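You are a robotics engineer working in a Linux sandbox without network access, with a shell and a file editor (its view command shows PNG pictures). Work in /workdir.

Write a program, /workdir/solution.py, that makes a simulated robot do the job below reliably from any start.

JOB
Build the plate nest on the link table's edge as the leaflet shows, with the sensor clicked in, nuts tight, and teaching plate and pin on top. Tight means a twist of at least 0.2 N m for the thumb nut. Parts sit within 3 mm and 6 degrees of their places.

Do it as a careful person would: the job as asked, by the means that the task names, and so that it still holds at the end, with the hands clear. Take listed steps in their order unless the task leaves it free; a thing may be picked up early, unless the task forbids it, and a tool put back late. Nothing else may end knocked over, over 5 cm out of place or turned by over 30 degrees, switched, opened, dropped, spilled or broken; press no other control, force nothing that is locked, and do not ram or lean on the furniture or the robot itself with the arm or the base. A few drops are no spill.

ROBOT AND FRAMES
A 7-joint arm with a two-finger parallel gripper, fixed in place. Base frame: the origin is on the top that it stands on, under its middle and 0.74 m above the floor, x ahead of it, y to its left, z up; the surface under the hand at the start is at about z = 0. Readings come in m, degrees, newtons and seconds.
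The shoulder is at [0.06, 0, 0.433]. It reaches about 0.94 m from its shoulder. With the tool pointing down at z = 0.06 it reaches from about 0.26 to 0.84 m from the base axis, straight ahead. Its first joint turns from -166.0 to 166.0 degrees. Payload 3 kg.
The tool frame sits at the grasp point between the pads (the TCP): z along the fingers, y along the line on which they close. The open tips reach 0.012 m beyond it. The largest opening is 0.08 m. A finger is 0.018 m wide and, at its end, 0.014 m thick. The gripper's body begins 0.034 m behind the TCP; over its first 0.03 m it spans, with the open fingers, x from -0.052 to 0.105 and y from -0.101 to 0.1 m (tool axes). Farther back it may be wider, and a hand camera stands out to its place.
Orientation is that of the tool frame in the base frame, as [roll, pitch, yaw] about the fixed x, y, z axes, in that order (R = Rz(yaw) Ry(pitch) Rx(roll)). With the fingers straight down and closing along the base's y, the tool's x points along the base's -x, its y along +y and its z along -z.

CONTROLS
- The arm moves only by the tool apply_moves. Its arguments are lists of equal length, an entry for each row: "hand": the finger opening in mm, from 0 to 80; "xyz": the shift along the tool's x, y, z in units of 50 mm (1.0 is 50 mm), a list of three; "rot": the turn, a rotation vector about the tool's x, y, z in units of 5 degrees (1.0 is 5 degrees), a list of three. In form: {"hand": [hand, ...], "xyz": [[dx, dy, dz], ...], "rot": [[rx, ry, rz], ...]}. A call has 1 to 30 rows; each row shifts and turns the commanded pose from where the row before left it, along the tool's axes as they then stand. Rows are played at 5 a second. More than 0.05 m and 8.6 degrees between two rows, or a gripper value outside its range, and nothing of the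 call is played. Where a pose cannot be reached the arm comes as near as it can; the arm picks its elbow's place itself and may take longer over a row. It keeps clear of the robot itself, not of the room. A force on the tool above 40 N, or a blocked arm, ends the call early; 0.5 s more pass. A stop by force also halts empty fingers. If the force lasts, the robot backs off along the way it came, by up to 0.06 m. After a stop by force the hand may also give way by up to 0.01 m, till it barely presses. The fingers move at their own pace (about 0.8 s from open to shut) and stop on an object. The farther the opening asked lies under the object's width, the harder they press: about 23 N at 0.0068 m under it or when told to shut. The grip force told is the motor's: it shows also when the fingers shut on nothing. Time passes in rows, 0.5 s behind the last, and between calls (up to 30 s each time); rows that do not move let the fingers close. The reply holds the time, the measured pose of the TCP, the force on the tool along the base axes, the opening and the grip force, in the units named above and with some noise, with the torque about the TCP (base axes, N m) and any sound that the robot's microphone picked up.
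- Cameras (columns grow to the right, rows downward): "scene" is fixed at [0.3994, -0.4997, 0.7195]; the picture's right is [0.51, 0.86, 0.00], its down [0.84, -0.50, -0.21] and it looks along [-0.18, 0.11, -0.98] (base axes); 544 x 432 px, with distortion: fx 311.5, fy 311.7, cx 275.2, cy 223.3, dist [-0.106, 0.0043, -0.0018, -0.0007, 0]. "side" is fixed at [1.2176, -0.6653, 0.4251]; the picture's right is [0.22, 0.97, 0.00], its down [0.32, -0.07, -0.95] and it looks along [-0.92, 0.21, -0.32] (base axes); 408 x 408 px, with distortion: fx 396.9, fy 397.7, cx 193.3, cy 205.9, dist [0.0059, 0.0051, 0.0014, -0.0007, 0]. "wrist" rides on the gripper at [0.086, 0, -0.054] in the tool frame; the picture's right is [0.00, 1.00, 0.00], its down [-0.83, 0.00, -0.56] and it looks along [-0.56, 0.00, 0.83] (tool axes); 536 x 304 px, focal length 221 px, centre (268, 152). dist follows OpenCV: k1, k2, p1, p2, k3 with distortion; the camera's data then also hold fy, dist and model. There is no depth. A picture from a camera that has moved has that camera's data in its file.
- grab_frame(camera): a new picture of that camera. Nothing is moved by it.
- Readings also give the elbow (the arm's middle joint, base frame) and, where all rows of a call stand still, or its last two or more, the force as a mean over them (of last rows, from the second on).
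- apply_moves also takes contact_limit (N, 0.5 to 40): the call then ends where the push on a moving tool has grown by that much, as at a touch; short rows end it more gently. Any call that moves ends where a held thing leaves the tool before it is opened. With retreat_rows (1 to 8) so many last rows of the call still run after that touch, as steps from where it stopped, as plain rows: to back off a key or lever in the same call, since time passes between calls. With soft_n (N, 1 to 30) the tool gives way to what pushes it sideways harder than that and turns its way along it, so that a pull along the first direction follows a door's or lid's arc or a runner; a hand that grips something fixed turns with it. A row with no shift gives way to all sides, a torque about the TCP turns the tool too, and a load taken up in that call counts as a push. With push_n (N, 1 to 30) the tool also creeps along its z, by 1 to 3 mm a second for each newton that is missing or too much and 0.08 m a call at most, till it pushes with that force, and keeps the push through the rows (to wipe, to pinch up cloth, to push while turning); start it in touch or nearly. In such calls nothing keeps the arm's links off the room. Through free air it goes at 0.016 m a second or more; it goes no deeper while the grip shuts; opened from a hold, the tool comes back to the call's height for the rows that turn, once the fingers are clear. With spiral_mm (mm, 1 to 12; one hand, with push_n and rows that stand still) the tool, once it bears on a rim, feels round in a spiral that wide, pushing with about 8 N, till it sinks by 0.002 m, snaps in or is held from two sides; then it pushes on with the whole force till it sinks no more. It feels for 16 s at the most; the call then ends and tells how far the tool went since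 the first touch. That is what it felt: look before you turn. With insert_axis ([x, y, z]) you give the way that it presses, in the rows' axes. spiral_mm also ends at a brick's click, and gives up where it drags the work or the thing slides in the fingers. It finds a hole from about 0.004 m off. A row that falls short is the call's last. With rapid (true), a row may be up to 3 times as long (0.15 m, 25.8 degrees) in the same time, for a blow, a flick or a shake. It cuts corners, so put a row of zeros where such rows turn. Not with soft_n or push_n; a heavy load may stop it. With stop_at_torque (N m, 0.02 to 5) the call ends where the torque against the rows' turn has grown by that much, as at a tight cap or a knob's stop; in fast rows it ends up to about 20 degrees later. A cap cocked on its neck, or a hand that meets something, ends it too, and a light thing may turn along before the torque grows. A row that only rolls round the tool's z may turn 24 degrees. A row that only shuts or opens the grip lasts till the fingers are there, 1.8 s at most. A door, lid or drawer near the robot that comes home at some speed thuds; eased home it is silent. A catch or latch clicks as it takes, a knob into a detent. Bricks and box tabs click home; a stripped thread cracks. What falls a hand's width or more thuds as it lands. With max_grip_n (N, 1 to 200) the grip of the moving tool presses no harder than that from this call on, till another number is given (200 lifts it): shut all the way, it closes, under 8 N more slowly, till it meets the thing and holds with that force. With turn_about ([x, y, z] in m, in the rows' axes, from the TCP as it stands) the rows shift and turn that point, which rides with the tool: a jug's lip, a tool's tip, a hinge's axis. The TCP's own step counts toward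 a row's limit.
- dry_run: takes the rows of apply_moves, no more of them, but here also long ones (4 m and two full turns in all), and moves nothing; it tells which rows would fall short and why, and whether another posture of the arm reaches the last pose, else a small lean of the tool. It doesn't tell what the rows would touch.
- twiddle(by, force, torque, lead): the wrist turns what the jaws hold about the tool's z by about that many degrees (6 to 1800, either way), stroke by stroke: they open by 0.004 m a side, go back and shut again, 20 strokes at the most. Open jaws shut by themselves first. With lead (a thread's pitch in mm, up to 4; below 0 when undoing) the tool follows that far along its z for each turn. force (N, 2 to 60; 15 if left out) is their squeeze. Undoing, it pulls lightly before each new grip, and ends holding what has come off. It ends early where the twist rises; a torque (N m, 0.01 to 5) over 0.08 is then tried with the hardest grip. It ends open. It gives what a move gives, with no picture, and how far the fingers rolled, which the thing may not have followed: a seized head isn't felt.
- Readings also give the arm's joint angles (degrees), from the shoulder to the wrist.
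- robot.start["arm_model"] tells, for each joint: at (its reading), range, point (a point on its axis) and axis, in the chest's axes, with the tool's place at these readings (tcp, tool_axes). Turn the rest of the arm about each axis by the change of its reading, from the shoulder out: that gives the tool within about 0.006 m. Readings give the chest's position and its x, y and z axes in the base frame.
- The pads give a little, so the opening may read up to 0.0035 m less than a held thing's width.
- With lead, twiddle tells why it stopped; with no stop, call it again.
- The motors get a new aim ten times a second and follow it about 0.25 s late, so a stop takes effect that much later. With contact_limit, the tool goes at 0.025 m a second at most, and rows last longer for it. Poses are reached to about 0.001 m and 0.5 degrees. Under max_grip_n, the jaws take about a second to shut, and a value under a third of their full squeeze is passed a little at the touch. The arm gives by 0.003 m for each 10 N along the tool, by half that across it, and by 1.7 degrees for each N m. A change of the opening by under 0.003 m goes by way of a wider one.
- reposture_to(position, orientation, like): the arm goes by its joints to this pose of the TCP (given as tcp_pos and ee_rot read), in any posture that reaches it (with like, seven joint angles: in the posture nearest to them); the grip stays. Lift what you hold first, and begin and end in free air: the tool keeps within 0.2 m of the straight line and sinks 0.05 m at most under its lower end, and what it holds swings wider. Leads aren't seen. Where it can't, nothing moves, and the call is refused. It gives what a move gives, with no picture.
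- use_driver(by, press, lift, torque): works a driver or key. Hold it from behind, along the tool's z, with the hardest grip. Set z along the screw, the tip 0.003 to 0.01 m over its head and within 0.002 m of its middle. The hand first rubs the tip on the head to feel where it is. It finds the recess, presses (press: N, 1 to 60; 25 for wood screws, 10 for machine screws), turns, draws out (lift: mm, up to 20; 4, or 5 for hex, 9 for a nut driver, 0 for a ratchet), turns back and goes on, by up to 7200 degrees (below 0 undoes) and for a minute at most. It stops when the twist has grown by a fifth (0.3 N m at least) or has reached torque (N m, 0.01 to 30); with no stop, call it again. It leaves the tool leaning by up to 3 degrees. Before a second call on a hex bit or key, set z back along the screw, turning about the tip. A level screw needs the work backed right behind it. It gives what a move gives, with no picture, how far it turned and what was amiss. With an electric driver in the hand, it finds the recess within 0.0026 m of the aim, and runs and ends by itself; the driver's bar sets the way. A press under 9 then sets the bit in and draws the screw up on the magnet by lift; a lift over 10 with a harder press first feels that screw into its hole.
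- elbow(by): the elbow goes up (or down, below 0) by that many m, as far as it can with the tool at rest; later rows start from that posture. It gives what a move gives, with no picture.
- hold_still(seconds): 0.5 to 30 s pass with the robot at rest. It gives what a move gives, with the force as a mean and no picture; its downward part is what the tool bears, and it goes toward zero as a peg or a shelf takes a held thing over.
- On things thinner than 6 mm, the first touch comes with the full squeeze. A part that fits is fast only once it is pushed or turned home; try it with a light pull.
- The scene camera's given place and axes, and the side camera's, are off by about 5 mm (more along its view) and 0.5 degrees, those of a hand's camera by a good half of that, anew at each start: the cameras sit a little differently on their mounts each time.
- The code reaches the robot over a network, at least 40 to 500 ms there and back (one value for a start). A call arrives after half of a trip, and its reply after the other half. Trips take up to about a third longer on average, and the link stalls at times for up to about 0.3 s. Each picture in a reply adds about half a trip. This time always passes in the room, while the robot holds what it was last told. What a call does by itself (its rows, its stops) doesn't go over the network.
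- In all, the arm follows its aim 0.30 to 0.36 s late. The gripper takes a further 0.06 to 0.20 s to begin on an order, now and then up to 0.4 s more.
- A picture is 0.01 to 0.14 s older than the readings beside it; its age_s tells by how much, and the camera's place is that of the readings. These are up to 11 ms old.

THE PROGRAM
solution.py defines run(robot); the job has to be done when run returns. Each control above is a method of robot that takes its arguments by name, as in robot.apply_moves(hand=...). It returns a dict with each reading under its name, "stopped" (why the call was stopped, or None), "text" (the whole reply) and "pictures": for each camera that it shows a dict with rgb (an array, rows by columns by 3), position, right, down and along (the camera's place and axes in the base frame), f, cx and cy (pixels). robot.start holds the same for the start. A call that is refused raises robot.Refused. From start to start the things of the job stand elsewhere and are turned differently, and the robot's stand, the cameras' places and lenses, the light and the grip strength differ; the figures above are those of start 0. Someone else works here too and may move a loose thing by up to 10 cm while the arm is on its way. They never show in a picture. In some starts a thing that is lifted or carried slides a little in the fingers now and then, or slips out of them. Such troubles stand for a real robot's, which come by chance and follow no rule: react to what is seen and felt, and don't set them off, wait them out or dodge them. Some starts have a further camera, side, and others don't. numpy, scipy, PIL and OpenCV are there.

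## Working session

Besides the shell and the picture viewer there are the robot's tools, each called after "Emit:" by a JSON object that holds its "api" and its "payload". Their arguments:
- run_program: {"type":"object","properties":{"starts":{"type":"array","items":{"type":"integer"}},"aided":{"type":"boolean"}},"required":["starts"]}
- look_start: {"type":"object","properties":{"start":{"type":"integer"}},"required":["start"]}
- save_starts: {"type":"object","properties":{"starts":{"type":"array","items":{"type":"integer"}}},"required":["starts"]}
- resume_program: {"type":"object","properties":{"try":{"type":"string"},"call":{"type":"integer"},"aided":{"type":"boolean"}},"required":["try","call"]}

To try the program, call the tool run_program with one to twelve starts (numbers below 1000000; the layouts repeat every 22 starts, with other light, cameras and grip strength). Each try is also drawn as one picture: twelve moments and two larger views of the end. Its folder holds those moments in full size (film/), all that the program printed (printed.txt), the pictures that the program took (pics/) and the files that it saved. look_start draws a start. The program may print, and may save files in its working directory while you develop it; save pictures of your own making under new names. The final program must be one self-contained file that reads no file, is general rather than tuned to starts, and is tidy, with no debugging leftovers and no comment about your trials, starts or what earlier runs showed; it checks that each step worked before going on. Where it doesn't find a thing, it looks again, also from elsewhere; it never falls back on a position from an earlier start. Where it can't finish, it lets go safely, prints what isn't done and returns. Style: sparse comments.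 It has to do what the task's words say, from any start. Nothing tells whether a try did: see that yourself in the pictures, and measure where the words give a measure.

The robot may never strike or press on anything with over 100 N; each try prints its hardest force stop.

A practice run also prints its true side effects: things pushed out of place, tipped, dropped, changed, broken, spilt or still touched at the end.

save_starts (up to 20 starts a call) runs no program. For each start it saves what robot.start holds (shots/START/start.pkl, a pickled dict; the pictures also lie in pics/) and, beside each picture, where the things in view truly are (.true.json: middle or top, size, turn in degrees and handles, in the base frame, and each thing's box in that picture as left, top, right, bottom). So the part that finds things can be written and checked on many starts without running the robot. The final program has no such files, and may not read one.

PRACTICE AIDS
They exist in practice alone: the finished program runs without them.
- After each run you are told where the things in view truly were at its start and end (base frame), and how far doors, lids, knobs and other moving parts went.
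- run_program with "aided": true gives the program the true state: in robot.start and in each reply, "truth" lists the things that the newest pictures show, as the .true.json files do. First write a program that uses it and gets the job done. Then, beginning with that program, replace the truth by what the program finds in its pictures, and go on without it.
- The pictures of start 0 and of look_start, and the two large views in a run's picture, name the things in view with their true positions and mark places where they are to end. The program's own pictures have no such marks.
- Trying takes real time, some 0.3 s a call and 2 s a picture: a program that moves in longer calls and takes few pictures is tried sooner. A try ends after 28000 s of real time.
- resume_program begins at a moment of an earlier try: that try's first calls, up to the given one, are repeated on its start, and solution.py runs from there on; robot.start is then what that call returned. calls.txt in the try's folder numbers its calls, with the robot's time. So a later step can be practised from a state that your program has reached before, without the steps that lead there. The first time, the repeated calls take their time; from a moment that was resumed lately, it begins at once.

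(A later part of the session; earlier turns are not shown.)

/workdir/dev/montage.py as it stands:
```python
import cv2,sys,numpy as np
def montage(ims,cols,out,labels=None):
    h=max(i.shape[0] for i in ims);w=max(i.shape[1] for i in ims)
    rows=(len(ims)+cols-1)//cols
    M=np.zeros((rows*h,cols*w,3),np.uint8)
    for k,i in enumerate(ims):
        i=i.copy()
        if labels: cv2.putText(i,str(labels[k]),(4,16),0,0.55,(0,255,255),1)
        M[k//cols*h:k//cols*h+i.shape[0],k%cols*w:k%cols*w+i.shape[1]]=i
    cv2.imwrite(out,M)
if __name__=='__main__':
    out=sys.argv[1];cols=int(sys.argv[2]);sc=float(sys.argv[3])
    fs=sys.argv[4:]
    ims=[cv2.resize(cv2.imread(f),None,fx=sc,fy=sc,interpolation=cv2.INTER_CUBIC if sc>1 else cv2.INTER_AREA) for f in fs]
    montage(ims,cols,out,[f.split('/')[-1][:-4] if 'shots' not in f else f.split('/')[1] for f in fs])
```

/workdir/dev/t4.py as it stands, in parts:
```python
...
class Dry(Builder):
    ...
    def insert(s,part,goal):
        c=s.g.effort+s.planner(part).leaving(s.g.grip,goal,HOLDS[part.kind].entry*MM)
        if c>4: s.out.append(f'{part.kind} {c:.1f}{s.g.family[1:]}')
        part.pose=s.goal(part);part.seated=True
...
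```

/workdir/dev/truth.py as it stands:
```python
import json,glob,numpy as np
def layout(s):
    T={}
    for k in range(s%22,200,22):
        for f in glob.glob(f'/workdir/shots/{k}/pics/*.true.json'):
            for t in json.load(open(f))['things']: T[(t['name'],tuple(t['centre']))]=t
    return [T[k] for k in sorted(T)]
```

```bash
cd /workdir && cat src/d_view.py src/e_find.py
```

```text
# ---------------------------------------------------------------- pictures

def greenish(logs):
    green = logs[..., 1] - (logs[..., 0] + logs[..., 2]) / 2
    return (green > 0.08) & (green < 0.33) & (np.abs(logs[..., 0] - logs[..., 2]) < 0.6) & (logs[..., 1] > 4.1)


def sample(image, pixels, method=cv2.INTER_LINEAR):
    pixels = pixels.astype(np.float32)
    return cv2.remap(image, pixels.reshape(-1, pixels.shape[-2], 2), None, method, borderMode=cv2.BORDER_REPLICATE)


class Lens:
    """What the wrist pictures share: how the camera truly sits, and the colour of the table in them."""

    def __init__(self):
        self.mount = np.zeros(6)
        self.table, self.share = np.log([120.0, 132.0, 114.0]), 0.02

    def camera(self, tool):
        return tool @ CAMERA @ twist(self.mount)

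    def balanced(self, logs):
        table = greenish(logs)
        if table.mean() > self.share:
            self.table, self.share = np.median(logs[table], 0), table.mean()
        logs = logs - self.table.astype(np.float32)
        table &= np.ptp(logs, axis=2) < 0.05
        return logs - (np.float32(np.median(logs[table])) if table.mean() > 0.03 else 0)


class Sight:
    """What a camera sees from one place, with the fingers in the way."""

    def __init__(self, picture, pose, tool, gap):
        self.focal, self.centre = picture['f'], np.array([picture['cx'], picture['cy']]) - 0.5
        self.matrix = np.array([[self.focal, 0, self.centre[0]], [0, self.focal, self.centre[1]], [0, 0, 1]])
        self.size = np.array(picture['rgb'].shape[1::-1])
        self.tool, self.fingers = tool, finger_shape(round(gap))
        self.place(pose)

    def place(self, pose):
        self.pose, self.eye, self.inverse = pose, pose[:3, 3], inverse(pose)
        self.finger_row = self.project(apply(self.tool, self.fingers.corners))[:, 1].min() - 4

    def project(self, points):
        x, y, z = self.inverse[:3, :3] @ np.reshape(points, (-1, 3)).T + self.inverse[:3, 3:]
        pixels = np.stack([x, y], 1) * (self.focal / np.maximum(z, 1e-3))[:, None] + self.centre
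        return pixels.reshape(np.shape(points)[:-1] + (2,))

    def frames(self, pixels, margin=3):
        x, y = (self.size - 1) / 2
        return (np.abs(pixels[..., 0] - x) < x - margin) & (np.abs(pixels[..., 1] - y) < y - margin)

    def covers(self, centre, radius):
        local, slope = apply(self.inverse, centre), self.size / 2 / self.focal
        return np.all((np.abs(local[:2]) - slope * local[2]) / np.hypot(1, slope) < radius)

    def on_plane(self, pixels, height):
        rays = (np.reshape(pixels, (-1, 2)) - self.centre) / self.focal @ self.pose[:3, :2].T + self.pose[:3, 2]
        return self.eye + rays * (height - self.eye[2]) / np.minimum(rays[:, 2:], -1e-3)

    def shows(self, points, others):
        """Which points lie in the picture with neither a finger nor another thing before them."""
        pixels = self.project(points)
        shown = self.frames(pixels)
        blockers = [(t.bulk, t.pose, 0.3 * MM) for t in others]
        if (pixels[shown, 1] > self.finger_row).any():
            blockers.append((self.fingers, self.tool, -0.7 * MM))
        for shape, pose, slack in blockers:
            if shown.any():
                to_local = inverse(pose)
                shown[shown] = ~shape.hides(apply(to_local, self.eye), apply(to_local, points[shown]), slack)
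        return shown

    def blockers(self, centre, radius, things):
        """The things that come near the line of sight to a ball."""
        ray = centre - self.eye
        centres = np.reshape([t.centre for t in things], (-1, 3)) - self.eye
        gaps = np.linalg.norm(np.clip(centres @ ray / (ray @ ray), 0, 1)[:, None] * ray - centres, axis=1)
        line = self.eye + np.linspace(0, 1, 30)[:, None] * ray
        return [t for t, gap in zip(things, gaps) if gap < radius + t.shape.radius
                and t.bulk.depth(apply(inverse(t.pose), line)).min() < radius + 8 * MM]

    def outline(self, shape, pose, others, most=600):
        """The shape's edge samples that show: points, their normals in the picture and their lengths in pixels."""
        index, stride = shape.seen_edges(apply(inverse(pose), self.eye), most)
        index = index[self.shows(apply(pose, shape.point[index]), others)]
        points = apply(pose, shape.point[index])
        step = 1e4 * (self.project(points + 1e-4 * shape.tangent[index] @ pose[:3, :3].T) - self.project(points))
        return points, unit(step)[:, ::-1] * (1, -1), np.linalg.norm(step, axis=1) * shape.length[index] * stride

    def mask(self, things, grow=2):
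        """The pixels that the fingers and these things cover."""
        mask = np.zeros(self.size[::-1], np.uint8)
        t = np.linspace(0, 1, 9)[:, None, None, None]
        for shape, pose in [(self.fingers, self.tool)] + [(thing.bulk, thing.pose) for thing in things]:
            for solid in shape.solids:
                corners = apply(pose, solid.reshape(-1, 3))
                if len(corners) <= 8:
                    corners = (t * corners[:, None] + (1 - t) * corners).reshape(-1, 3)
                corners = corners[apply(self.inverse, corners)[:, 2] > 0.02]
                if len(corners) > 2:
                    cv2.fillConvexPoly(mask, cv2.convexHull(np.round(self.project(corners)).astype(np.int32)), 1)
        return cv2.dilate(mask, cv2.getStructuringElement(cv2.MORPH_ELLIPSE, (2 * grow + 1,) * 2)) > 0


class View(Sight):
    """A picture with its colours sorted and its edges marked."""

    def __init__(self, picture, lens, tool, gap, fixed=False):
        super().__init__(picture, lens.camera(tool), tool, gap)
        rgb = picture['rgb'].astype(np.float32)
        if fixed:
            self.place(frame(picture['position'], np.c_[picture['right'], picture['down'], picture['along']]))
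        if 'dist' in picture:
            rgb = cv2.undistort(rgb, self.matrix, np.array(picture['dist']))
        self.image = cv2.GaussianBlur(rgb, (0, 0), 0.6)
        self.colours = self._classify(lens.balanced(np.log(self.image + 6)))
        self.edges = {0: self._thin_edges()}

    @staticmethod
    def _classify(logs):
        red, blue, bright = logs[..., 0] - logs[..., 1], logs[..., 2] - logs[..., 1], logs.max(2)
        strength, hue = np.hypot(red - 0.13, blue - 0.1), np.degrees(np.arctan2(blue - 0.1, red - 0.13))
        table = ramp(np.hypot(red, blue), 0.11, 0.06)
        grey = ramp(strength, 0.22, 0.14) * (1 - table)
        colours = {name: ramp(strength, 0.2, 0.3) * ramp(np.abs(hue - middle), width + 3, width - 3)
                   for name, middle, width in (('red', 0, 17), ('orange', -41, 23), ('yellow', -84, 20), ('blue', 125, 35))}
        dull = ramp(strength, 0.3, 0.22)
        colours.update(table=table, white=grey * ramp(bright, 0.0, 0.2),
                       black=np.maximum(grey * ramp(bright, 0.1, -0.15), dull * ramp(bright, -0.55, -0.85)))
        ground = cv2.medianBlur(np.clip(128 + 60 * logs, 0, 255).astype(np.uint8), 31)
        odd = np.abs(logs - (ground - np.float32(128)) / 60).max(2)
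        colours['steel'] = ramp(odd, 0.06, 0.16) * dull
        glint = cv2.morphologyEx(logs.mean(2), cv2.MORPH_TOPHAT, np.ones((5, 5), np.uint8))
        colours['glint'] = cv2.dilate(ramp(glint, 0.06, 0.2) * dull, np.ones((5, 5), np.uint8))
        return colours

    def _thin_edges(self):
        gx, gy = (cv2.Sobel(self.image, cv2.CV_32F, *order, scale=0.125) for order in ((1, 0), (0, 1)))
        xx, yy, xy = (gx * gx).sum(2), (gy * gy).sum(2), (gx * gy).sum(2)
        power = xx + yy + 1e-3
        self.faint = 2 * np.sqrt(np.percentile(power, 30)) + 0.012 * (self.image.mean(2) + 30)
        across = np.arctan2(2 * xy, xx - yy) / 2
        step = 1.6 * np.dstack([np.cos(across), np.sin(across)])
        pixels = np.dstack(np.meshgrid(*map(np.arange, self.size)))
        beside = np.maximum(sample(power, pixels + step), sample(power, pixels - step))
        weight = ramp(power / beside, 0.7, 1.3) / (power + 2 * self.faint ** 2)
        return np.dstack([(xx - yy) * weight, 2 * xy * weight]).astype(np.float32)

    def edge_map(self, blur):
        """Strength and doubled angle of the picture's edges."""
        if blur not in self.edges:
            self.edges[blur] = cv2.GaussianBlur(self.edges[0], (0, 0), blur) * np.float32(np.hypot(1, blur))
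        return self.edges[blur]

    def offsets(self, pixels, normals, spread):
        """How far along each normal the likeliest edge lies, and how much it counts."""
        steps = np.arange(-int(10 * spread) - 4, int(10 * spread) + 5) * 0.25
        line = pixels[:, None] + steps[:, None] * normals[:, None]
        sideways = normals[:, None, ::-1] * (1, -1)
        profile = sum(sample(self.image, line + k * sideways, cv2.INTER_CUBIC) for k in (-1, 0, 1)) / 3
        slope = np.linalg.norm(profile[:, 4:] - profile[:, :-4], axis=2)
        before, slope, after, steps = slope[:, :-2], slope[:, 1:-1], slope[:, 2:], steps[3:-3]
        faint = sample(self.faint, pixels[None])[0][:, None]
        worth = (slope >= before) * (slope > after) * (slope > faint) * slope / (slope + 3 * faint)
        best = np.arange(len(pixels)), np.argmax(worth * np.exp(-0.5 * (steps / (1.5 * spread)) ** 2), axis=1)
        bend = np.minimum(before[best] - 2 * slope[best] + after[best], -1e-6)
        offsets = steps[best[1]] + 0.25 * np.clip(0.5 * (before[best] - after[best]) / bend, -1, 1)
        return offsets, worth[best] / (1 + (offsets / (0.8 * spread)) ** 2) ** 2


# ---------------------------------------------------------------- fitting shapes to pictures

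def leeway_of(*values):
    return np.array(values) * np.repeat([MM, DEG], 3)


LYING = leeway_of(20, 20, 0.01, 0.01, 0.01, 30)
MOUNT = leeway_of(3, 3, 3, 0.3, 0.3, 0.3)


def sweep(thing, poses, moves, views, others, blur=0, most=90):
    """Edge and colour agreement, and the pixels of edge behind it, for each pose shifted by each move."""
    edge, length, colour, area = np.zeros((4, len(poses), len(moves)))
    centres = np.array([apply(pose, thing.shape.centre) for pose in poses])
    radius = thing.shape.radius + np.linalg.norm(centres - centres.mean(0), axis=1).max()
    for view in views:
        if not view.covers(centres.mean(0), radius):
            continue
        depth = max(apply(view.inverse, centres.mean(0))[2], 0.05)
        near = view.blockers(centres.mean(0), radius, others)
        edges = view.edge_map(round(2 * blur * view.focal / depth) / 2)
        for i, pose in enumerate(poses):
            points, normals, lengths = view.outline(thing.shape, pose, near, most)
            if len(points):
                pixels = view.project(points + moves[:, None])
                doubled = np.c_[normals[:, 0] ** 2 - normals[:, 1] ** 2, 2 * normals[:, 0] * normals[:, 1]]
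                weights = view.frames(pixels) * lengths
                edge[i] += np.sum(np.sum(sample(edges, pixels) * doubled, 2) * weights, 1)
                length[i] += weights.sum(1)
                spots = apply(pose, thing.spots)
                spots = spots[view.shows(spots, near)]
                if len(spots):
                    pixels = view.project(spots + moves[:, None])
                    weights = view.frames(pixels) / depth
                    colour[i] += np.sum(sample(view.colours[thing.colour], pixels) * weights, 1)
                    area[i] += weights.sum(1)
    return edge / (length + 25), colour / (area + 10), length


def judge(thing, pose, views, others):
    return [float(x[0, 0]) for x in sweep(thing, [pose], np.zeros((1, 3)), views, others, most=600)]


def equations(view, shape, pose, pivot, others, spread):
    """Normal equations for a twist of the shape in the pivot's frame, followed by a twist of the camera."""
    points, normals, lengths = view.outline(shape, pose, others)
    if len(points) < 4:
        return np.zeros((12, 12)), np.zeros(12)
    offsets, weights = view.offsets(view.project(points), normals, spread)
    local = apply(view.inverse, points)
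    slope = np.c_[normals, -np.sum(normals * local[:, :2], 1) / local[:, 2]] * view.focal / local[:, 2:]
    turned = slope @ (inverse(pivot) @ view.pose)[:3, :3].T
    J = np.c_[turned, np.cross(apply(inverse(pivot), points), turned), -slope, -np.cross(local, slope)]
    weights = weights * np.minimum(lengths, 5) / 3
    return J.T @ (J * weights[:, None]), J.T @ (weights * offsets)


def refine(shape, pose, views, others, leeway, pivot, spread):
    """Pulls a pose onto the edges in the pictures; leeway is how far it may shift and turn in the pivot's frame."""
    change, start, centre = np.zeros(6), inverse(pivot) @ pose, apply(pose, shape.centre)
    views = [(view, view.blockers(centre, shape.radius, others)) for view in views if view.covers(centre, shape.radius)]
    for spread in np.geomspace(spread, 0.7, 5).tolist() + [0.7]:
        H, g = np.diag(leeway ** -2.0), -change / leeway ** 2
        for view, near in views:
            matrix, vector = equations(view, shape, pose, pivot @ shift(*change[:3]), near, spread)
            H, g = H + matrix[:6, :6], g + vector[:6]
        change = change + np.linalg.solve(H, g)
        pose = pivot @ twist(change) @ start
    return pose


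def calibrate(lens, things, views, scene, spreads):
    """Fits the camera's seat together with the places of things that were seen from several sides."""
    for spread in spreads:
        weights = np.r_[np.tile(LYING, len(things)), MOUNT] ** -2.0
        H, g = np.diag(weights), -weights * np.r_[np.zeros(6 * len(things)), lens.mount]
        for i, thing in enumerate(things):
            index = np.r_[6 * i:6 * i + 6, -6:0]
            for view in views:
                matrix, vector = equations(view, thing.shape, thing.pose, shift(*thing.centre),
                                           [t for t in scene if t is not thing], spread)
                H[np.ix_(index, index)] += matrix
                g[index] += vector
        change = np.linalg.solve(H, g).reshape(-1, 6)
        for thing, step in zip(things, change):
            thing.pose = shift(*thing.centre) @ twist(step) @ shift(*-thing.centre) @ thing.pose
        lens.mount = lens.mount + change[-1]
        for view in views:
            view.place(lens.camera(view.tool))


# ---------------------------------------------------------------- finding things

def disc(radius, step):
    count = int(radius / step)
    moves = grid(*[np.arange(-count, count + 1) * step] * 2, [0.0])
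    return moves[np.linalg.norm(moves, axis=1) <= radius + 1e-9]


def headings(thing, rest, step):
    """The ways a thing can be turned while it lies in one of its rests."""
    span = 2 * np.pi / max(thing.fold, 1)
    count = 1 if abs(rest[2, 2]) > 0.9 and not thing.fold else int(np.ceil(span * thing.shape.radius / step))
    return [turn(z=span * i / count) @ rest for i in range(count)]


def search(thing, poses, moves, step, views, others, leeway=LYING, axes=None):
    """The best fit near any of the poses shifted by any of the moves."""
    edge, colour, _ = sweep(thing, poses, moves, views, others, 0.6 * step, 50)
    scores = edge + 0.6 * colour
    depth = min(np.linalg.norm(view.eye - poses[0][:3, 3]) for view in views)
    spread = np.clip(0.7 * step * views[0].focal / depth, 1.2, 6)
    return max((polish(thing, shift(*moves[scores[i].argmax()]) @ poses[i], views, others, leeway, axes, spread)
                for i in np.argsort(-scores.max(1))[:2]), key=lambda fit: fit.score)


def polish(thing, pose, views, others, leeway, axes=None, spread=2.0):
    refined = refine(thing.shape, pose, views, others, leeway, frame(apply(pose, thing.shape.centre), axes), spread)
    if not thing.fold:
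        refined = refined @ turn(z=-rotvec(inverse(pose) @ refined)[2])
    return Fit(thing, refined, views, others)


class Fit:
    def __init__(self, thing, pose, views, others):
        self.pose = pose
        self.edge, self.colour, self.pixels = judge(thing, pose, views, others)
        self.score = self.edge + 0.3 * self.colour
        if thing.kind == 'sensor' and not upright(pose):
            self.score += 0.2 * lens_agreement(thing, pose, views, others)
        self.likely = self.edge > 0.14 and self.colour > 0.3
        self.sure = self.edge > 0.27 and self.pixels > 9000 * thing.shape.radius

    def __repr__(self):
        return f'e{self.edge:.2f} c{self.colour:.2f} px{self.pixels:.0f} at {(self.pose[:3, 3] / MM).round(1)} up{self.pose[2, 2]:.2f}'


def lens_agreement(sensor, pose, views, others):
    """Above 0 if the sensor's dark end shows where this pose has it."""
    votes = [0.0]
    for view, (height, side) in itertools.product(views, ((0.0, -1), (sensor.shape.high[2], 1))):
        point = apply(pose, [(0, 0, height)])
        if side * unit(view.eye - point[0]) @ pose[:3, 2] > 0.3 and view.shows(point, others)[0]:
            votes.append(side * (1 - 2 * sample(view.colours[sensor.colour], view.project(point))[0, 0]))
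    return np.mean(votes)


def distinct(points, apart):
    kept = []
    for point in points:
        if all(np.linalg.norm(point - other) > apart for other in kept):
            kept.append(point)
    return kept


class Scene:
    """Where everything is believed to be."""

    def __init__(self):
        self.link = Thing('link table', LINK, 'black')
        self.leaflet = Thing('leaflet', LEAFLET, 'white', bulk=LEAFLET_BULK, berth=12 * MM)
        self.holder = Thing('parts holder', HOLDER, 'white')
        self.stand = Thing('stand', STAND, 'black', berth=8 * MM)
        self.stand.pose = np.eye(4)
        self.parts = kit()
        self.table = np.zeros((0, 2), np.float32)

    def known(self, *but):
        things = [self.stand, self.leaflet, self.link, self.holder] + self.parts
        return [t for t in things if t.pose is not None and t not in but]

    def missing(self):
        parts = sorted(self.parts, key=lambda t: (t.colour == 'steel', t.colour == 'black', -t.shape.radius))
        return [t for t in [self.leaflet, self.link, self.holder] + parts if t.pose is None]

    def add_table(self, view):
        green = cv2.erode(((view.colours['table'] > 0.9) & ~view.mask([], 6)).astype(np.uint8), np.ones((5, 5), np.uint8))
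        _, labels, stats, _ = cv2.connectedComponentsWithStats(green)
        points = view.on_plane(np.argwhere((labels > 0) & (stats[labels, 4] > 2000))[:, ::-1], 0)[:, :2]
        points = np.vstack([self.table, points[np.linalg.norm(points, axis=1) < 1.3]])
        if len(points):
            self.table = cv2.convexHull(points.astype(np.float32))[:, 0]

    def inland(self, points):
        """Distance from the table's edge, below 0 beyond it."""
        inward = unit(np.roll(self.table, -1, 0) - self.table)[:, ::-1] * (-1, 1)
        return (np.atleast_2d(points)[:, :2] @ inward.T - np.sum(self.table * inward, 1)).min(1)

    def room_for(self, thing, pose):
        centre = apply(pose, thing.shape.centre)
        points = np.vstack([apply(pose, thinned(thing.skin, 300)), centre])
        return self.inland(centre)[0] > -0.01 and all(
            t.bulk.depth(apply(inverse(t.pose), points)).min() > -3.5 * MM - t.berth for t in self.known(thing))

    def link_fits(self, views):
        """The link table shows by its red dot on black."""
        dot, seeds = np.array([-70, 72.1, LINK_Z]) * MM, []
        for view in views:
            dark = cv2.blur(view.colours['black'], (25, 25))
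            red = (view.colours['red'] > 0.5) & ~view.mask(self.known())
            _, _, stats, middles = cv2.connectedComponentsWithStats(red.astype(np.uint8))
            for middle, area in zip(middles[1:], stats[1:, 4]):
                seed = view.on_plane(middle, dot[2])[0]
                size = area * (apply(view.inverse, seed)[2] / view.focal) ** 2 / (np.pi * (7 * MM) ** 2)
                if 0.3 < size < 2.5 and area > 3 and self.inland(seed)[0] > 0:
                    seeds.append((-sample(dark, middle[None, None])[0, 0], tuple(seed)))
        for seed in distinct([np.array(seed) for _, seed in sorted(seeds)], 8 * MM)[:4]:
            poses = [shift(*seed) @ turn(z=a) @ shift(*-dot) for a in np.arange(0, 360, 4) * DEG]
            yield search(self.link, poses, disc(5 * MM, 5 * MM), 5 * MM, views, self.known())

    def leaflet_fits(self, views):
        """The leaflet is the one big white sheet, with table round it."""
        def sheet(places):
            return np.c_[0.21 * places[:, 0], -0.096 + 0.153 * places[:, 1], 0.265 * np.maximum(places[:, 1], 0)]

        face = sheet(grid(np.linspace(-0.93, 0.93, 6), [0.04, 0.3, 0.6, 0.95]))
        round_it = sheet(np.vstack([grid(np.linspace(-0.93, 0.93, 8), [-0.12]), grid([-1.08, 1.08], [0.05, 0.25, 0.5])]))
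        maps = []
        for view in views:
            free, white, table = ~view.mask(self.known()), view.colours['white'], view.colours['table']
            maps.append([cv2.blur((m * free).astype(np.float32), (9, 9)) for m in (white - 3 * table, table - white)])

        def ranked(places, yaws):
            votes = np.zeros((len(yaws), len(places)))
            for (view, pair), (i, yaw) in itertools.product(zip(views, maps), enumerate(yaws)):
                for vote, points in zip(pair, (face, round_it)):
                    pixels = view.project(apply(turn(z=yaw), points) + places[:, None])
                    votes[i] += np.sum(sample(vote, pixels) * view.frames(pixels), 1)
            return [(places[votes[i].argmax()], yaws[i]) for i in np.argsort(-votes.max(1))]

        places = disc(1.1, 0.03)
        for place, yaw in ranked(places[self.inland(places) > -0.05], np.arange(0, 360, 10) * DEG)[:3]:
            place, yaw = ranked(place + disc(0.05, 0.007), yaw + np.arange(-8, 9, 2) * DEG)[0]
            poses = [shift(*place) @ turn(z=yaw + a * DEG) for a in range(-4, 5)]
            yield search(self.leaflet, poses, disc(0.025, 4 * MM), 4 * MM, views, self.known())

    def patches(self, views, colour, heights, width, others):
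        """Places where the pictures agree on a patch of colour that nothing known accounts for, the best first."""
        cell, low = 3 * MM, self.table.min(0)
        size = np.ceil((self.table.max(0) - low) / cell).astype(int)
        columns, rows = np.arange(size[0], dtype=np.float32), np.arange(size[1], dtype=np.float32)[:, None]
        votes = np.zeros((size[1], size[0], 2), np.float32)
        for view in views:
            free = (~view.mask(others)).astype(np.float32)
            layers = np.dstack([view.colours[colour] * free, free])
            for height in heights:
                to_view = view.matrix @ view.inverse[:3] @ [[cell, 0, low[0]], [0, cell, low[1]], [0, 0, height], [0, 0, 1]]
                depth = float(to_view[2, 0]) * columns + float(to_view[2, 1]) * rows + float(to_view[2, 2])
                weight = (depth > 0.03) * (0.8 / len(heights) / np.maximum(depth, 0.15))
                votes += weight[..., None] * cv2.warpPerspective(layers, to_view, size, flags=cv2.WARP_INVERSE_MAP | 1)
        votes = cv2.GaussianBlur(votes, (0, 0), 0.25 * width / cell)
        share = votes[..., 0] / (votes[..., 1] + 1)
        share -= 0.95 * cv2.GaussianBlur(share, (0, 0), 1.4 * width / cell)
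        peaks = np.argwhere((share > 0.1) & (share >= cv2.dilate(share, np.ones((5, 5), np.uint8))))
        peaks = peaks[np.argsort(-share[tuple(peaks.T)])]
        places = np.c_[low + cell * peaks[:, ::-1], np.zeros(len(peaks))]
        return distinct(places[self.inland(places) > 0][:60], 0.5 * width)

    def levels(self, thing):
        """The flat tops that a fallen part may lie on: their heights, and the things that they belong to."""
        tops = [(self.link, LINK_Z), (self.link, BRACKET_Z), (self.holder, 18.6)]
        tops += [(part, part.shape.solids[0][1, 0, 2] / MM) for part in self.parts if part.fold == 2]
        return [(t.pose[2, 3] + height * MM, t) for t, height in tops if t in self.known(thing)]

    def seeds(self, thing, views, fallen, level=0.0, support=None):
        size, others = thing.shape.high - thing.shape.low, self.known(thing)
        if support:
            others = [t for t in others if t.colour == thing.colour != 'black' or t.shape.radius < 0.04]
        heights = level + np.array([0.15, 0.55] if fallen else [0.3, 0.65]) * size[2]
        seeds = self.patches(views, thing.colour, heights, size[:2].mean(), others)
        if thing.colour == 'steel':
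            seeds = distinct(self.patches(views, 'glint', level + size[2:], 8 * MM, others)[:8] + seeds[:10], 5 * MM)
        seeds = [seed + level * UP for seed in seeds]
        if support:
            seeds = [s for s in seeds if support.shape.depth(apply(inverse(support.pose), [s - 2 * MM * UP]))[0] < 0]
        return seeds[:{'steel': 18, 'black': 12}.get(thing.colour, 4) // (3 if support else 1)]

    def fits(self, thing, views, fallen):
        """Places for a thing; one that may have fallen can lie any way up, and on top of something."""
        if thing is self.link or thing is self.leaflet:
            yield from self.link_fits(views) if thing is self.link else self.leaflet_fits(views)
            return
        step, others = max(2.5 * MM, thing.shape.radius / 16), self.known(thing)
        moves = disc(0.5 * thing.shape.radius + 3 * MM, step)
        for level in [(0.0, None)] + self.levels(thing) * fallen:
            for seed in self.seeds(thing, views, fallen, *level):
                near = sorted([v for v in views if v.shows(seed[None] + 0.02 * UP, [self.leaflet]).all()],
                              key=lambda view: np.linalg.norm(view.eye - seed))[:4]
                for rest in thing.rests[:None if fallen else 1] if near else ():
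                    poses = [shift(*seed) @ pose for pose in headings(thing, rest, 2.5 * step)]
                    if thing.colour not in ('black', 'steel') or sweep(thing, poses[::3], moves, near, others, step / 2, 40)[0].max() > 0.1:
                        yield search(thing, poses, moves, step, near, others)
```

```bash
cd /workdir && cat src/g_look.py; for f in load rec resume scenes t4 t7 topdown; do echo "--- $f"; cat dev/$f.py; done
```

```text
# ---------------------------------------------------------------- moving about and looking

class Trouble(Exception):
    """A step went wrong and has to be begun afresh."""


class Replan(Exception):
    """Things do not lie quite as the plan had them."""


class Hopeless(Exception):
    """The job cannot be finished."""


class Explorer:
    """Moves the hand through free space and keeps the scene up to date from its pictures."""

    def __init__(self, robot):
        self.robot, self.arm, self.lens, self.scene = robot, Arm(robot), Lens(), Scene()
        self.optics = robot.start['pictures']['wrist']
        self.overview = View(robot.start['pictures']['scene'], Lens(), self.arm.pose, self.arm.gap, fixed=True)
        self.scene.add_table(self.overview)
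        self.views, self.held = [], None

    def room(self, *but):
        return Room(self.scene.known(self.held, *but), self.arm.model)

    def floor(self):
        """Until the tall things are known the hand stays above them."""
        return 0.33 if self.scene.leaflet.pose is None or self.scene.link.pose is None else 0.0

    def travel(self, goal, opening=None):
        arm = self.arm
        opening = arm.opening if opening is None else opening
        width = arm.gap if self.held else max(opening, arm.gap)
        route = self.room().route(arm.pose, arm.joints, goal, width, self.held, self.floor())
        if route is None:
            raise Trouble('there is no free way for the arm')
        rise, swings = route
        if distance(rise, arm.pose) > 2 * MM or opening != arm.opening:
            self.move([rise], opening)
        for pose, joints in swings:
            try:
                arm.reposture(pose, joints)
            except self.robot.Refused as refusal:
                raise Trouble('the arm cannot swing that way') from refusal
            if arm.reading['stopped']:
                raise Trouble('the arm was stopped on its way')
        if distance(arm.aim, goal) > 0.1 * MM:
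            self.move([goal] * 3)

    def move(self, poses, opening=None, **options):
        if not self.arm.play(poses, opening, **options):
            raise Trouble('the arm was stopped on its way')

    def look(self):
        if self.held:
            self.held.pose = self.arm.pose @ self.held.grip
        picture = self.robot.grab_frame(camera='wrist')['pictures']['wrist']
        view = View(picture, self.lens, self.arm.pose, self.arm.gap + 2 * bool(self.held))
        self.views = self.views[-19:] + [view]
        return view

    def viewpoints(self, aim, ranges):
        """Sights of a point from all round."""
        for span, pitch, yaw in itertools.product(ranges, (30, 5), range(0, 360, 40)):
            camera = self.lens.camera(tool_pose((0, 0, 0), yaw * DEG, pitch * DEG))
            place = aim - span * unit(camera[:3, 2] - 0.12 * camera[:3, 1]) - camera[:3, 3]
            place[2] = max(place[2], self.floor())
            tool = tool_pose(place, yaw * DEG, pitch * DEG)
            yield Sight(self.optics, self.lens.camera(tool), tool, 80)

    def visit(self, sights, worth):
        """Takes a picture from the best of the sights that the arm can get to."""
        room, options = self.room(), []
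        for value, sight in sorted(((worth(s), s) for s in sights), key=lambda pair: -pair[0]):
            joints = room.posture(sight.tool) if value > 0 and room.hand_gap(sight.tool, 80) > 14 * MM else None
            if joints is not None:
                options.append((value / (1 + 0.08 * np.abs(joints - self.arm.joints).sum()), sight.tool))
            if len(options) == 8:
                break
        for _, tool in sorted(options, key=lambda option: -option[0]):
            if room.route(self.arm.pose, self.arm.joints, tool, 80, None, self.floor()):
                self.travel(tool, 80)
                return self.look()
        return None

    def look_closer(self, thing):
        spots, others = apply(thing.pose, thing.spots), self.scene.known(thing)
        before = [unit(view.eye - thing.centre) for view in self.views if view.shows(spots, others).mean() > 0.5]

        def worth(sight):
            ray = sight.eye - thing.centre
            novelty = min([np.linalg.norm(unit(ray) - earlier) for earlier in before] + [0.6])
            return sight.shows(spots, others).mean() ** 2 * (0.2 + novelty) / np.linalg.norm(ray)

        span = 0.15 + 1.5 * thing.shape.radius
        return self.visit(self.viewpoints(thing.centre, (span, span + 0.06)), worth)

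    def look_further(self, centre, radius, span):
        """Looks at the stretch of table that has been seen least."""
        scene, shoulder = self.scene, self.arm.model.shoulder
        cells = disc(0.9, 0.03) + (shoulder[0], shoulder[1], 0.015)
        cells = cells[scene.inland(cells) > 0]
        for thing in scene.known():
            cells = cells[thing.bulk.depth(apply(inverse(thing.pose), cells)) > 3 * MM]
        tall = [t for t in scene.known() if t.shape.radius > 0.12]

        def seen(sight):
            return sight.shows(cells, tall) * (0.4 / np.linalg.norm(cells - sight.eye, axis=1)) ** 2

        need = np.exp(-1.5 * sum(map(seen, self.views), np.zeros(len(cells))))
        need /= 1 + (np.linalg.norm((cells - centre)[:, :2], axis=1) / radius) ** 4
        cells, need = cells[need > 0.03 * need.max()], need[need > 0.03 * need.max()]
        nearby = np.linalg.norm(cells[::3, None] - cells, axis=2) < 0.35 * span
        aims = distinct(cells[::3][np.argsort(-(nearby @ need))], 0.4 * span)[:3]
        sights = [sight for aim in aims for sight in self.viewpoints(aim, [span])]
        return self.visit(sights, lambda sight: need @ np.minimum(seen(sight), 1))

    def locate(self, thing, fits, fallen):
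        """Gives a thing the best place that the pictures offer, and tells how well it fits."""
        key = thing.kind, thing.colour
        if key not in fits:
            views = self.views + [self.overview] * (thing is self.scene.leaflet)
            fits[key] = sorted(self.scene.fits(thing, views, fallen), key=lambda fit: -fit.score)
        for fit in fits[key]:
            if fit.likely and self.scene.room_for(thing, fit.pose):
                thing.pose = fit.pose
                return fit
        return None

    def confirm(self, thing, fits, fallen):
        """Finds a thing; where the pictures leave a doubt it looks from nearer."""
        doubted = []
        for _ in range(4):
            thing.pose = None
            fit = self.locate(thing, fits, fallen)
            note(thing, fit)
            if fit is None or sum(distance(fit.pose, pose) < 0.012 for pose in doubted) > 1:
                return
            if fit.sure and (doubted or upright(fit.pose) and not fallen):
                return
            doubted.append(fit.pose)
            if not self.look_closer(thing):
                return
            fits.clear()
        thing.pose = None

    def survey(self, things, centre, radius, fallen=False):
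        """Looks over the table till these things are found, or more pictures bring nothing."""
        for count in range(14):
            fits = {}
            for thing in self.scene.missing():
                if thing in things and self.views:
                    self.confirm(thing, fits, thing in self.scene.parts and (fallen or count % 3 == 2))
            if all(thing.pose is not None for thing in things):
                return True
            view = self.look_further(centre, radius * (1 + count / 6), 0.4 if count < 6 or self.floor() else 0.24)
            if view:
                self.scene.add_table(view)
        return False

    def explore(self):
        scene = self.scene
        guess = max(scene.link_fits([self.overview]), key=lambda fit: fit.score, default=None)
        centre = guess.pose[:3, 3] if guess and guess.likely else self.arm.pose[:3, 3]
        note('guess', guess)
        if not self.survey([scene.link, scene.leaflet], centre, 0.3):
            raise Trouble('the link table and the leaflet were not both found')
        self.calibrate()
        self.survey(scene.missing(), scene.link.centre, 0.42)

    def calibrate(self):
        """Learns how the camera sits from pictures of the link table with only the last joint turned."""
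        link, views, room = self.scene.link, [], self.room()
        place = apply(link.pose, (0, 0, 0.155))
        outward = np.arctan2(*(place - self.arm.model.shoulder)[1::-1])
        for roll in (-190, -100, -10, 80):
            tool = tool_pose(place, outward + (180 - roll) * DEG)
            if room.hand_gap(tool, 80) > 13 * MM and room.posture(tool) is not None:
                self.travel(tool, 80)
                views.append(self.look())
        calibrate(self.lens, [link], views, self.scene.known(), (6, 4, 3, 2, 1.4, 1, 0.7, 0.7, 0.7))
        for view in self.views:
            view.place(self.lens.camera(view.tool))
        note('mount', (self.lens.mount[:3] / MM).round(2), (self.lens.mount[3:] / DEG).round(2),
             [Fit(link, link.pose, [view], self.scene.known(link)) for view in views])
--- load
import glob,os,sys
os.environ['OPENBLAS_NUM_THREADS']='1'
def source(): return ''.join(open(f).read() for f in sorted(glob.glob('/workdir/src/[a-z]_*.py')))
if __name__=='__main__':
    s=source()
    for f in sys.argv[1:]: s+='\n\n'+open(f).read()
    open('/workdir/solution.py','w').write(s)
else:
    for f in sorted(glob.glob('/workdir/src/[a-z]_*.py')): exec(compile(open(f).read(),f,'exec'),globals())
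--- rec
import pickle,time,traceback,glob,os
LOG=open('notes.txt','w');LOUD=False
T0=[time.time(),None]
def note(*a):
    r=T0[1]
    print(f'[{len(r.log)}]' if r else '',*a,flush=True,file=LOG)
    if LOUD: print(f'[{len(r.log)}]' if r else '',*a,flush=True)
def twist_of(a,b,part):
    return ((apply(a,part.shape.centre)-apply(b,part.shape.centre))/MM).round(1).tolist()+(rotvec(a@inverse(b))/DEG).round(1).tolist()
def checkpoint(b):
    s=b.scene
    pickle.dump(dict(things={t.name:(t.pose,t.grip,t.seated) for t in [s.link,s.leaflet,s.holder]+s.parts},table=s.table,lens=b.lens.__dict__,
      held=b.held and b.held.name,tight=[t.name for t in b.tight],last={t.name:p for t,p in b.last_seen.items()},opening=b.arm.opening),open(f'state{len(T0[1].log)}.pkl','wb'))
class Recorder:
    def __init__(s,robot): s.robot,s.start,s.Refused,s.log=robot,robot.start,robot.Refused,[]
    def __getattr__(s,name):
        def call(**kw):
            t=time.process_time()
            try: r=getattr(s.robot,name)(**kw)
            except s.Refused as e:
                s.log.append((name,kw,str(e),t));note('REFUSED',name,str(e)[:200]);raise
            s.log.append((name,kw,r,t))
            if r.get('stopped'): note('STOP',name,str(r['stopped'])[:140])
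            return r
        return call
_run=run
def run(robot):
    r=Recorder(robot);T0[1]=r
    try: _run(r)
    except Exception: traceback.print_exc(file=__import__('sys').stdout)
    finally:
        pickle.dump(dict(start=r.start,log=r.log),open('log.pkl','wb'));print('cpu',round(time.process_time()),'real',round(time.time()-T0[0]),'calls',len(r.log))
--- resume
def resumed(robot,run,state):
    old=pickle.load(open(f'/workdir/runs/{run}/log.pkl','rb'))['start'];now=robot.start
    robot.start=old;b=Builder(robot);b.arm.take(now,rebase=True)
    st=pickle.load(open(f'/workdir/runs/{run}/state{state}.pkl','rb'));s=b.scene
    for t in [s.link,s.leaflet,s.holder]+s.parts:
        t.pose,t.grip,t.seated=st['things'][t.name]
        if t.name==st['held']: b.held=t
    s.table=st['table'];b.lens.__dict__.update(st['lens']);b.arm.opening=st['opening']
    b.tight={b.named[n] for n in st.get('tight',[])};b.last_seen={b.named[n]:p for n,p in st.get('last',{}).items()}
    return b
--- scenes
import sys,time;sys.path.insert(0,'dev')
from data import *
def scene_of(s):
    d=sorted(glob.glob(f'/workdir/runs/01[012]_start{s}'))[-1];po=pickle.load(open(d+'/poses.pkl','rb'))
    L,P=logged(d.split('/')[-1]);st=L['start'];sc=Scene()
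    f=f'/tmp/table{s}.npy'
    if os.path.exists(f): sc.table=np.load(f)
    else:
        lens=Lens();sc.add_table(View(st['pictures']['scene'],Lens(),reading_pose(st),80,True))
        for i,p,t,g in P: sc.add_table(View(p,lens,t,g))
        np.save(f,sc.table)
    for t in [sc.link,sc.leaflet,sc.holder]+sc.parts: t.pose=po.get(t.name)
    TP=[]
    for k,T,t in true_poses(s):
        if not any(k==kk and distance(T,TT)<.01 for kk,TT,_ in TP): TP.append((k,T,t))
    for p in sorted(sc.parts,key=lambda p:p.pose is None):
        c=[x for x in TP if x[0]==p.kind]
        if not c: continue
        x=min(c,key=lambda x:distance(x[1],p.pose) if p.pose is not None else 0);TP=[y for y in TP if y is not x];p.pose=x[1]
        if x[2]['tilt']: print('lying',x[2]);p.pose=shift(*x[2]['centre'][:2],0)@turn(z=x[2]['yaw']*DEG)@p.rests[1]
    return sc,Kinematics(st)
def seats(sc):
    L=sc.link.pose;S={}
    g=iter(zip(CORNERS,(90,0,-90,180)));n=iter(SIDES)
    for p in sc.parts:
        if p.kind=='guide': (i,j),a=next(g);T=shift(i*GUIDE_X*MM,j*GUIDE_Y*MM,67.8*MM)@turn(z=a*DEG)
        elif p.kind=='nut': T=shift(next(n)*30*MM,0,79.8*MM)
        else: T=shift(z={'sensor':43.8,'spacer':51.8,'deck':69.8,'plate':100.2,'pin':111.9}[p.kind]*MM)
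        S[p]=L@T
    return S
--- t4
from scenes import *
import builtins
builtins.note=lambda *a:None
class Dry(Builder):
    def __init__(s,sc,K):
        s.scene=sc;s.named={p.name:p for p in sc.parts};s.last_seen={};s.tight=set();s.held=None;s.out=[]
        s.arm=type('A',(),dict(model=K))()
    def take(s,part,g): s.g=g
    def insert(s,part,goal):
        c=s.g.effort+s.planner(part).leaving(s.g.grip,goal,HOLDS[part.kind].entry*MM)
        if c>4: s.out.append(f'{part.kind} {c:.1f}{s.g.family[1:]}')
        part.pose=s.goal(part);part.seated=True
    def set_down(s,part,goal): s.out.append(f'{part.kind} VIA {s.g.effort:.1f}{s.g.family[1:]}');part.pose=goal
    def slide(s,part,tool,way): s.out.append(f'{part.kind} SLIDE {(way[:2]/MM).round()} lean {lean(tool):.0f}');part.pose=shift(*way)@part.pose
    def tighten(s,nut):
        s.tight.add(nut);nut.pose=s.goal(nut);y,k=s.planner(nut).stroke(nut.pose)
        if k<269*DEG: s.out.append(f'stroke {k/DEG:.0f}')
    def lose(s,part,r): s.out.append(part.name.upper()+' NONE');part.pose=s.goal(part);part.seated=True
for n in map(int,sys.argv[1:]):
    sc,K=scene_of(n);b=Dry(sc,K);t0=time.time();b.clear_way();b.out.append('|')
    for i in range(30):
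        if b.undone(): b.advance(b.undone()[0])
    print(n,f'{time.time()-t0:.0f}s','; '.join(b.out),flush=True)
--- t7
from scenes import *
import collections
for a in sys.argv[1:]:
    s,kind=a.split(':');sc,K=scene_of(int(s));S=seats(sc)
    p=[p for p in sc.parts if p.name.replace(' ','').startswith(kind)][0]
    for q in sc.parts:
        if q is p: break
        q.pose=S[q]
    P=Planner(sc,K,p);C=collections.Counter()
    def why(tool,op):
        g=P.room.hand_gap(tool,op)
        if g<0: return 'hand:'+','.join(t.name for t in P.room.things if Room([t],K).hand_gap(tool,op)<0)[:40]
        q=K.reach(tool)
        if q is None: return 'ik'
        if not P.room.arm_clear(q): return 'arm:'+','.join(t.name for t in P.room.things if not Room([t],K).arm_clear(q))
    for g in Grasp.all(p,p.pose):
        w=why(g.tool,P.width+5) or (why(backed(g.tool,HOVER),P.width+14) and 'hover '+why(backed(g.tool,HOVER),P.width+14)) or ('ok' if P.taking(g)<99 else 'other');C[w]+=1
    print(a,p.centre.round(3),C.most_common(8));C=collections.Counter()
    for t in P.fingertip_poses(p.pose):
        C[why(t,0) or (why(backed(t,HOVER),0) and 'hover '+why(backed(t,HOVER),0)) or 'ok']+=1
    print('   press',C.most_common(8))
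--- topdown
from scenes import *
from montage import montage
COL={'red':(0,0,230),'orange':(0,140,255),'yellow':(0,220,230),'blue':(230,90,0),'white':(225,225,225),'black':(50,50,50),'steel':(160,160,160)}
def topdown(sc,c,half=.2,n=400,extra=()):
    im=np.full((n,n,3),(120,150,120),'u1');k=n/2/half
    px=lambda p:np.c_[n/2+k*(p[:,0]-c[0]),n/2-k*(p[:,1]-c[1])].round().astype('i4')
    S=[(apply(t.pose,s.reshape(-1,3)),COL[t.colour]) for t in sc.known() for s in t.bulk.solids]
    for p,col in sorted(S,key=lambda a:a[0][:,2].min()):
        h=cv2.convexHull(px(p))
        if p[:,2].min()>.025 and np.ptp(p[:,:2],axis=0).max()>.1: cv2.polylines(im,[h],True,(255,0,255),1)
        else: cv2.fillConvexPoly(im,h,col);cv2.polylines(im,[h],True,(0,0,0),1)
    cv2.polylines(im,[px(sc.table)],True,(0,255,0),1)
    for r in (.2,.26,.77,.84): cv2.circle(im,tuple(px(np.array([[.06,0]]))[0].tolist()),int(r*k),(255,255,0),1)
    for sh,T in extra:
        for s in sh.solids: cv2.polylines(im,[cv2.convexHull(px(apply(T,s.reshape(-1,3))))],True,(0,255,255),1)
    return im
if __name__=='__main__':
    ims=[];lab=[]
    for a in sys.argv[1:]:
        s,kind=a.split(':');sc,K=scene_of(int(s));S=seats(sc)
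        p=[p for p in sc.parts if p.name.replace(' ','').startswith(kind)][0]
        for q in sc.parts:
            if q is p: break
            q.pose=S[q]
        ims.append(topdown(sc,p.centre));lab.append(a)
    montage(ims,4,'view/top.png',lab)
```

```bash
cd /workdir && python3 dev/topdown.py 11:secondnut 20:deck 14:thirdblack 14:red && python3 dev/t7.py 11:secondnut 20:deck; python3 dev/t4.py 11 20 14
```

```text
lying {'name': 'corner guide', 'centre': [0.415, 0.238, 0.011], 'size': [0.022, 0.022, 0.043], 'yaw': -70.0, 'tilt': 90, 'foot_top_z': [0.0, 0.022], 'box': [153, 208, 167, 224]}
lying {'name': 'corner guide', 'centre': [0.415, 0.238, 0.011], 'size': [0.022, 0.022, 0.043], 'yaw': -70.0, 'tilt': 90, 'foot_top_z': [0.0, 0.022], 'box': [153, 208, 167, 224]}
11:secondnut [ 0.163 -0.202  0.008] [('hand:stand,leaflet', 596), ('hand:leaflet', 294), ('hand:stand', 142), ('hand:leaflet,link table', 34), ('hand:stand,leaflet,link table', 14)]
   press [('hand:stand,leaflet', 67), ('hand:leaflet', 30), ('hand:stand', 10), ('hand:leaflet,link table', 1)]
20:deck [0.173 0.24  0.005] [('hand:stand,link table', 55), ('hand:stand', 32), ('hand:stand,leaflet', 3)]
   press [('hand:stand', 635), ('hand:stand,leaflet', 62), ('hand:stand,link table', 60), ('hand:link table', 38), ('ok', 34), ('hand:leaflet', 24), ('ik', 5), ('hand:leaflet,link table', 3)]
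11 26s guide VIA 0.9(10, 0); |; SECOND NUT NONE
20 24s guide VIA 3.6(20, -11); |; DECK NONE
lying {'name': 'corner guide', 'centre': [0.415, 0.238, 0.011], 'size': [0.022, 0.022, 0.043], 'yaw': -70.0, 'tilt': 90, 'foot_top_z': [0.0, 0.022], 'box': [153, 208, 167, 224]}
14 18s nut VIA 2.4(20, 0); |; deck SLIDE [-62.  75.] lean 12; THIRD BLACK GUIDE NONE
```

View /workdir/view/top.png

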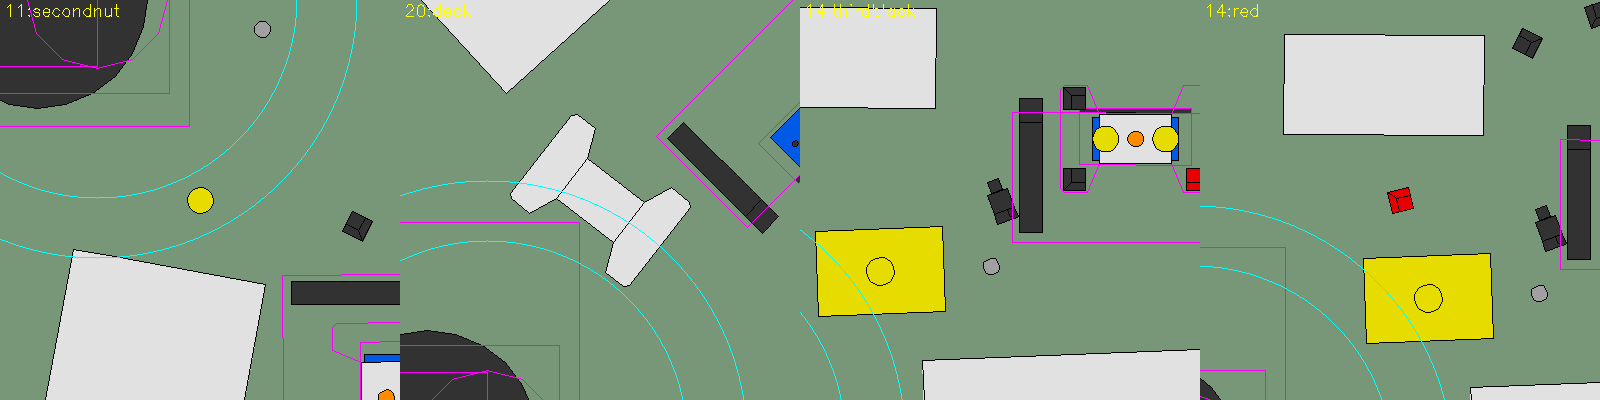

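Emit:
{"api": "look_start", "payload": {"start": 11}}

```text
time: 0.0
tcp_pos: [0.4888, -0.0535, 0.3679]
ee_rot: [180.0, 0.0, 180.0]
ft_force: [-0.7, 0.2, -0.4]
wrist_torque: [0.0, 0.01, -0.02]
finger_gap: 0.0804
finger_force: 0.1
joint angles: [-5.4, -15.1, -1.7, 145.2, -0.6, 49.9, -6.7]
elbow: [0.0565, -0.003, 0.7614]
chest position: [-0.0001, 0.0, 0.433]
chest axes: [[1.0, 0.0004, 0.0], [-0.0004, 1.0, 0.0], [0.0, 0.0, 1.0]]
pictures: runs/016_start11/pics/000_scene.png, runs/016_start11/pics/000_wrist.png, runs/016_start11/pics/000_side.png
```

```bash
cd /workdir && ls runs | tail -50; ls runs/01*_start11/ runs/01*_start11/pics | head -60; ls shots/14 shots/14/pics
```

```text
002_start1
004_start2
005_start2
006_start0
007_start0
008_start1
008_start11
008_start13
008_start14
008_start17
008_start3
008_start4
008_start5
008_start6
008_start7
008_start8
008_start9
009_start0
010_start0
010_start17
010_start7
010_start9
011_start1
011_start10
011_start11
011_start12
011_start13
011_start14
011_start2
011_start3
011_start4
011_start5
011_start6
011_start8
012_start15
012_start16
012_start18
012_start19
012_start20
012_start21
013_start19
014_start19
015_start19
016_start11
runs/011_start11/:
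calls.txt
film
film.png
log.pkl
notes.txt
pics
poses.pkl
printed.txt
solution.py

runs/011_start11/pics:
000_scene.json
000_scene.png
000_side.json
000_side.png
000_wrist.json
000_wrist.png
002_wrist.json
002_wrist.png
005_wrist.json
005_wrist.png
007_wrist.json
007_wrist.png
010_wrist.json
010_wrist.png
013_wrist.json
013_wrist.png
015_wrist.json
015_wrist.png
018_wrist.json
018_wrist.png
020_wrist.json
020_wrist.png
023_wrist.json
023_wrist.png

runs/016_start11/:
pics

runs/016_start11/pics:
000_scene.json
000_scene.png
000_side.json
000_side.png
000_wrist.json
000_wrist.png
shots/14:
pics
start.pkl

shots/14/pics:
000_scene.json
000_scene.png
000_scene.true.json
000_side.json
000_side.png
000_side.true.json
000_wrist.json
000_wrist.png
000_wrist.true.json
```

```bash
cd /workdir && cat dev/montage.py dev/draw.py dev/data.py; python3 - <<'E'
import sys;sys.path.insert(0,'dev')
import cv2,glob
from montage import montage
f=sorted(glob.glob('runs/011_start11/pics/*wrist.png'))
montage([cv2.imread(x) for x in f],3,'view/m.png',[x[-13:-4] for x in f])
E
```

```text
import cv2,sys,numpy as np
def montage(ims,cols,out,labels=None):
    h=max(i.shape[0] for i in ims);w=max(i.shape[1] for i in ims)
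    rows=(len(ims)+cols-1)//cols
    M=np.zeros((rows*h,cols*w,3),np.uint8)
    for k,i in enumerate(ims):
        i=i.copy()
        if labels: cv2.putText(i,str(labels[k]),(4,16),0,0.55,(0,255,255),1)
        M[k//cols*h:k//cols*h+i.shape[0],k%cols*w:k%cols*w+i.shape[1]]=i
    cv2.imwrite(out,M)
if __name__=='__main__':
    out=sys.argv[1];cols=int(sys.argv[2]);sc=float(sys.argv[3])
    fs=sys.argv[4:]
    ims=[cv2.resize(cv2.imread(f),None,fx=sc,fy=sc,interpolation=cv2.INTER_CUBIC if sc>1 else cv2.INTER_AREA) for f in fs]
    montage(ims,cols,out,[f.split('/')[-1][:-4] if 'shots' not in f else f.split('/')[1] for f in fs])
from load import *
def draw(view,things,others=None,zoom=1,box=None,poses=None):
    im=np.clip(view.image[:,:,::-1],0,255).astype('u1');lo=np.zeros(2,int)
    if box is not None:
        c,h=box;lo=np.clip((np.array(c)-h).astype(int),0,view.size-2*h);im=im[lo[1]:lo[1]+2*h,lo[0]:lo[0]+2*h]
    im=cv2.resize(im,None,fx=zoom,fy=zoom,interpolation=cv2.INTER_CUBIC)
    for i,t in enumerate(things):
        pose=t.pose if poses is None else poses[i]
        p,n,l=view.outline(t.shape,pose,[o for o in (things if others is None else others) if o is not t])
        for u in (view.project(p)-lo+.5)*zoom-.5: cv2.circle(im,tuple(u.round().astype(int)),1 if zoom>2 else 0,(255,0,255) if t.colour!='red' else (255,255,0),-1)
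    return im
import pickle,glob,numpy as np
from truth import layout
from load import *
KIND={'corner guide':'guide','height spacer':'spacer','nest deck':'deck','plate sensor':'sensor','teaching pin':'pin','teaching plate':'plate','thumb nut':'nut','parts holder':'holder','leaflet':'leaflet'}
def true_poses(s):
    out=[]
    for t in layout(s):
        if t['name'] not in KIND: print(t);continue
        out.append((KIND[t['name']],shift(t['centre'][0],t['centre'][1],0)@turn(z=t['yaw']*DEG),t))
    return out
def surveys():
    return {int(f.split('start')[1].split('/')[0]):pickle.load(open(f,'rb')) for f in sorted(glob.glob('/workdir/runs/008_start*/log.pkl'))}
def logged(run):
    """[(index, picture, pose, gap)] of a try"""
    L=pickle.load(open(f'/workdir/runs/{run}/log.pkl','rb'));last=L['start'];out=[]
    for i,(n,kw,r,t) in enumerate(L['log']):
        if isinstance(r,str): continue
        if n=='grab_frame': out.append((i+1,r['pictures'][kw['camera']],reading_pose(last),last['finger_gap']/MM))
        elif 'tcp_pos' in r: last=r
    return L,out
def mount_of(run):
    import re
    m=re.search(r'mount \[(.*?)\] \[(.*?)\]',open(f'/workdir/runs/{run}/printed.txt').read())
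    return np.r_[np.array(m[1].split(),float)*MM,np.array(m[2].split(),float)*DEG]
```

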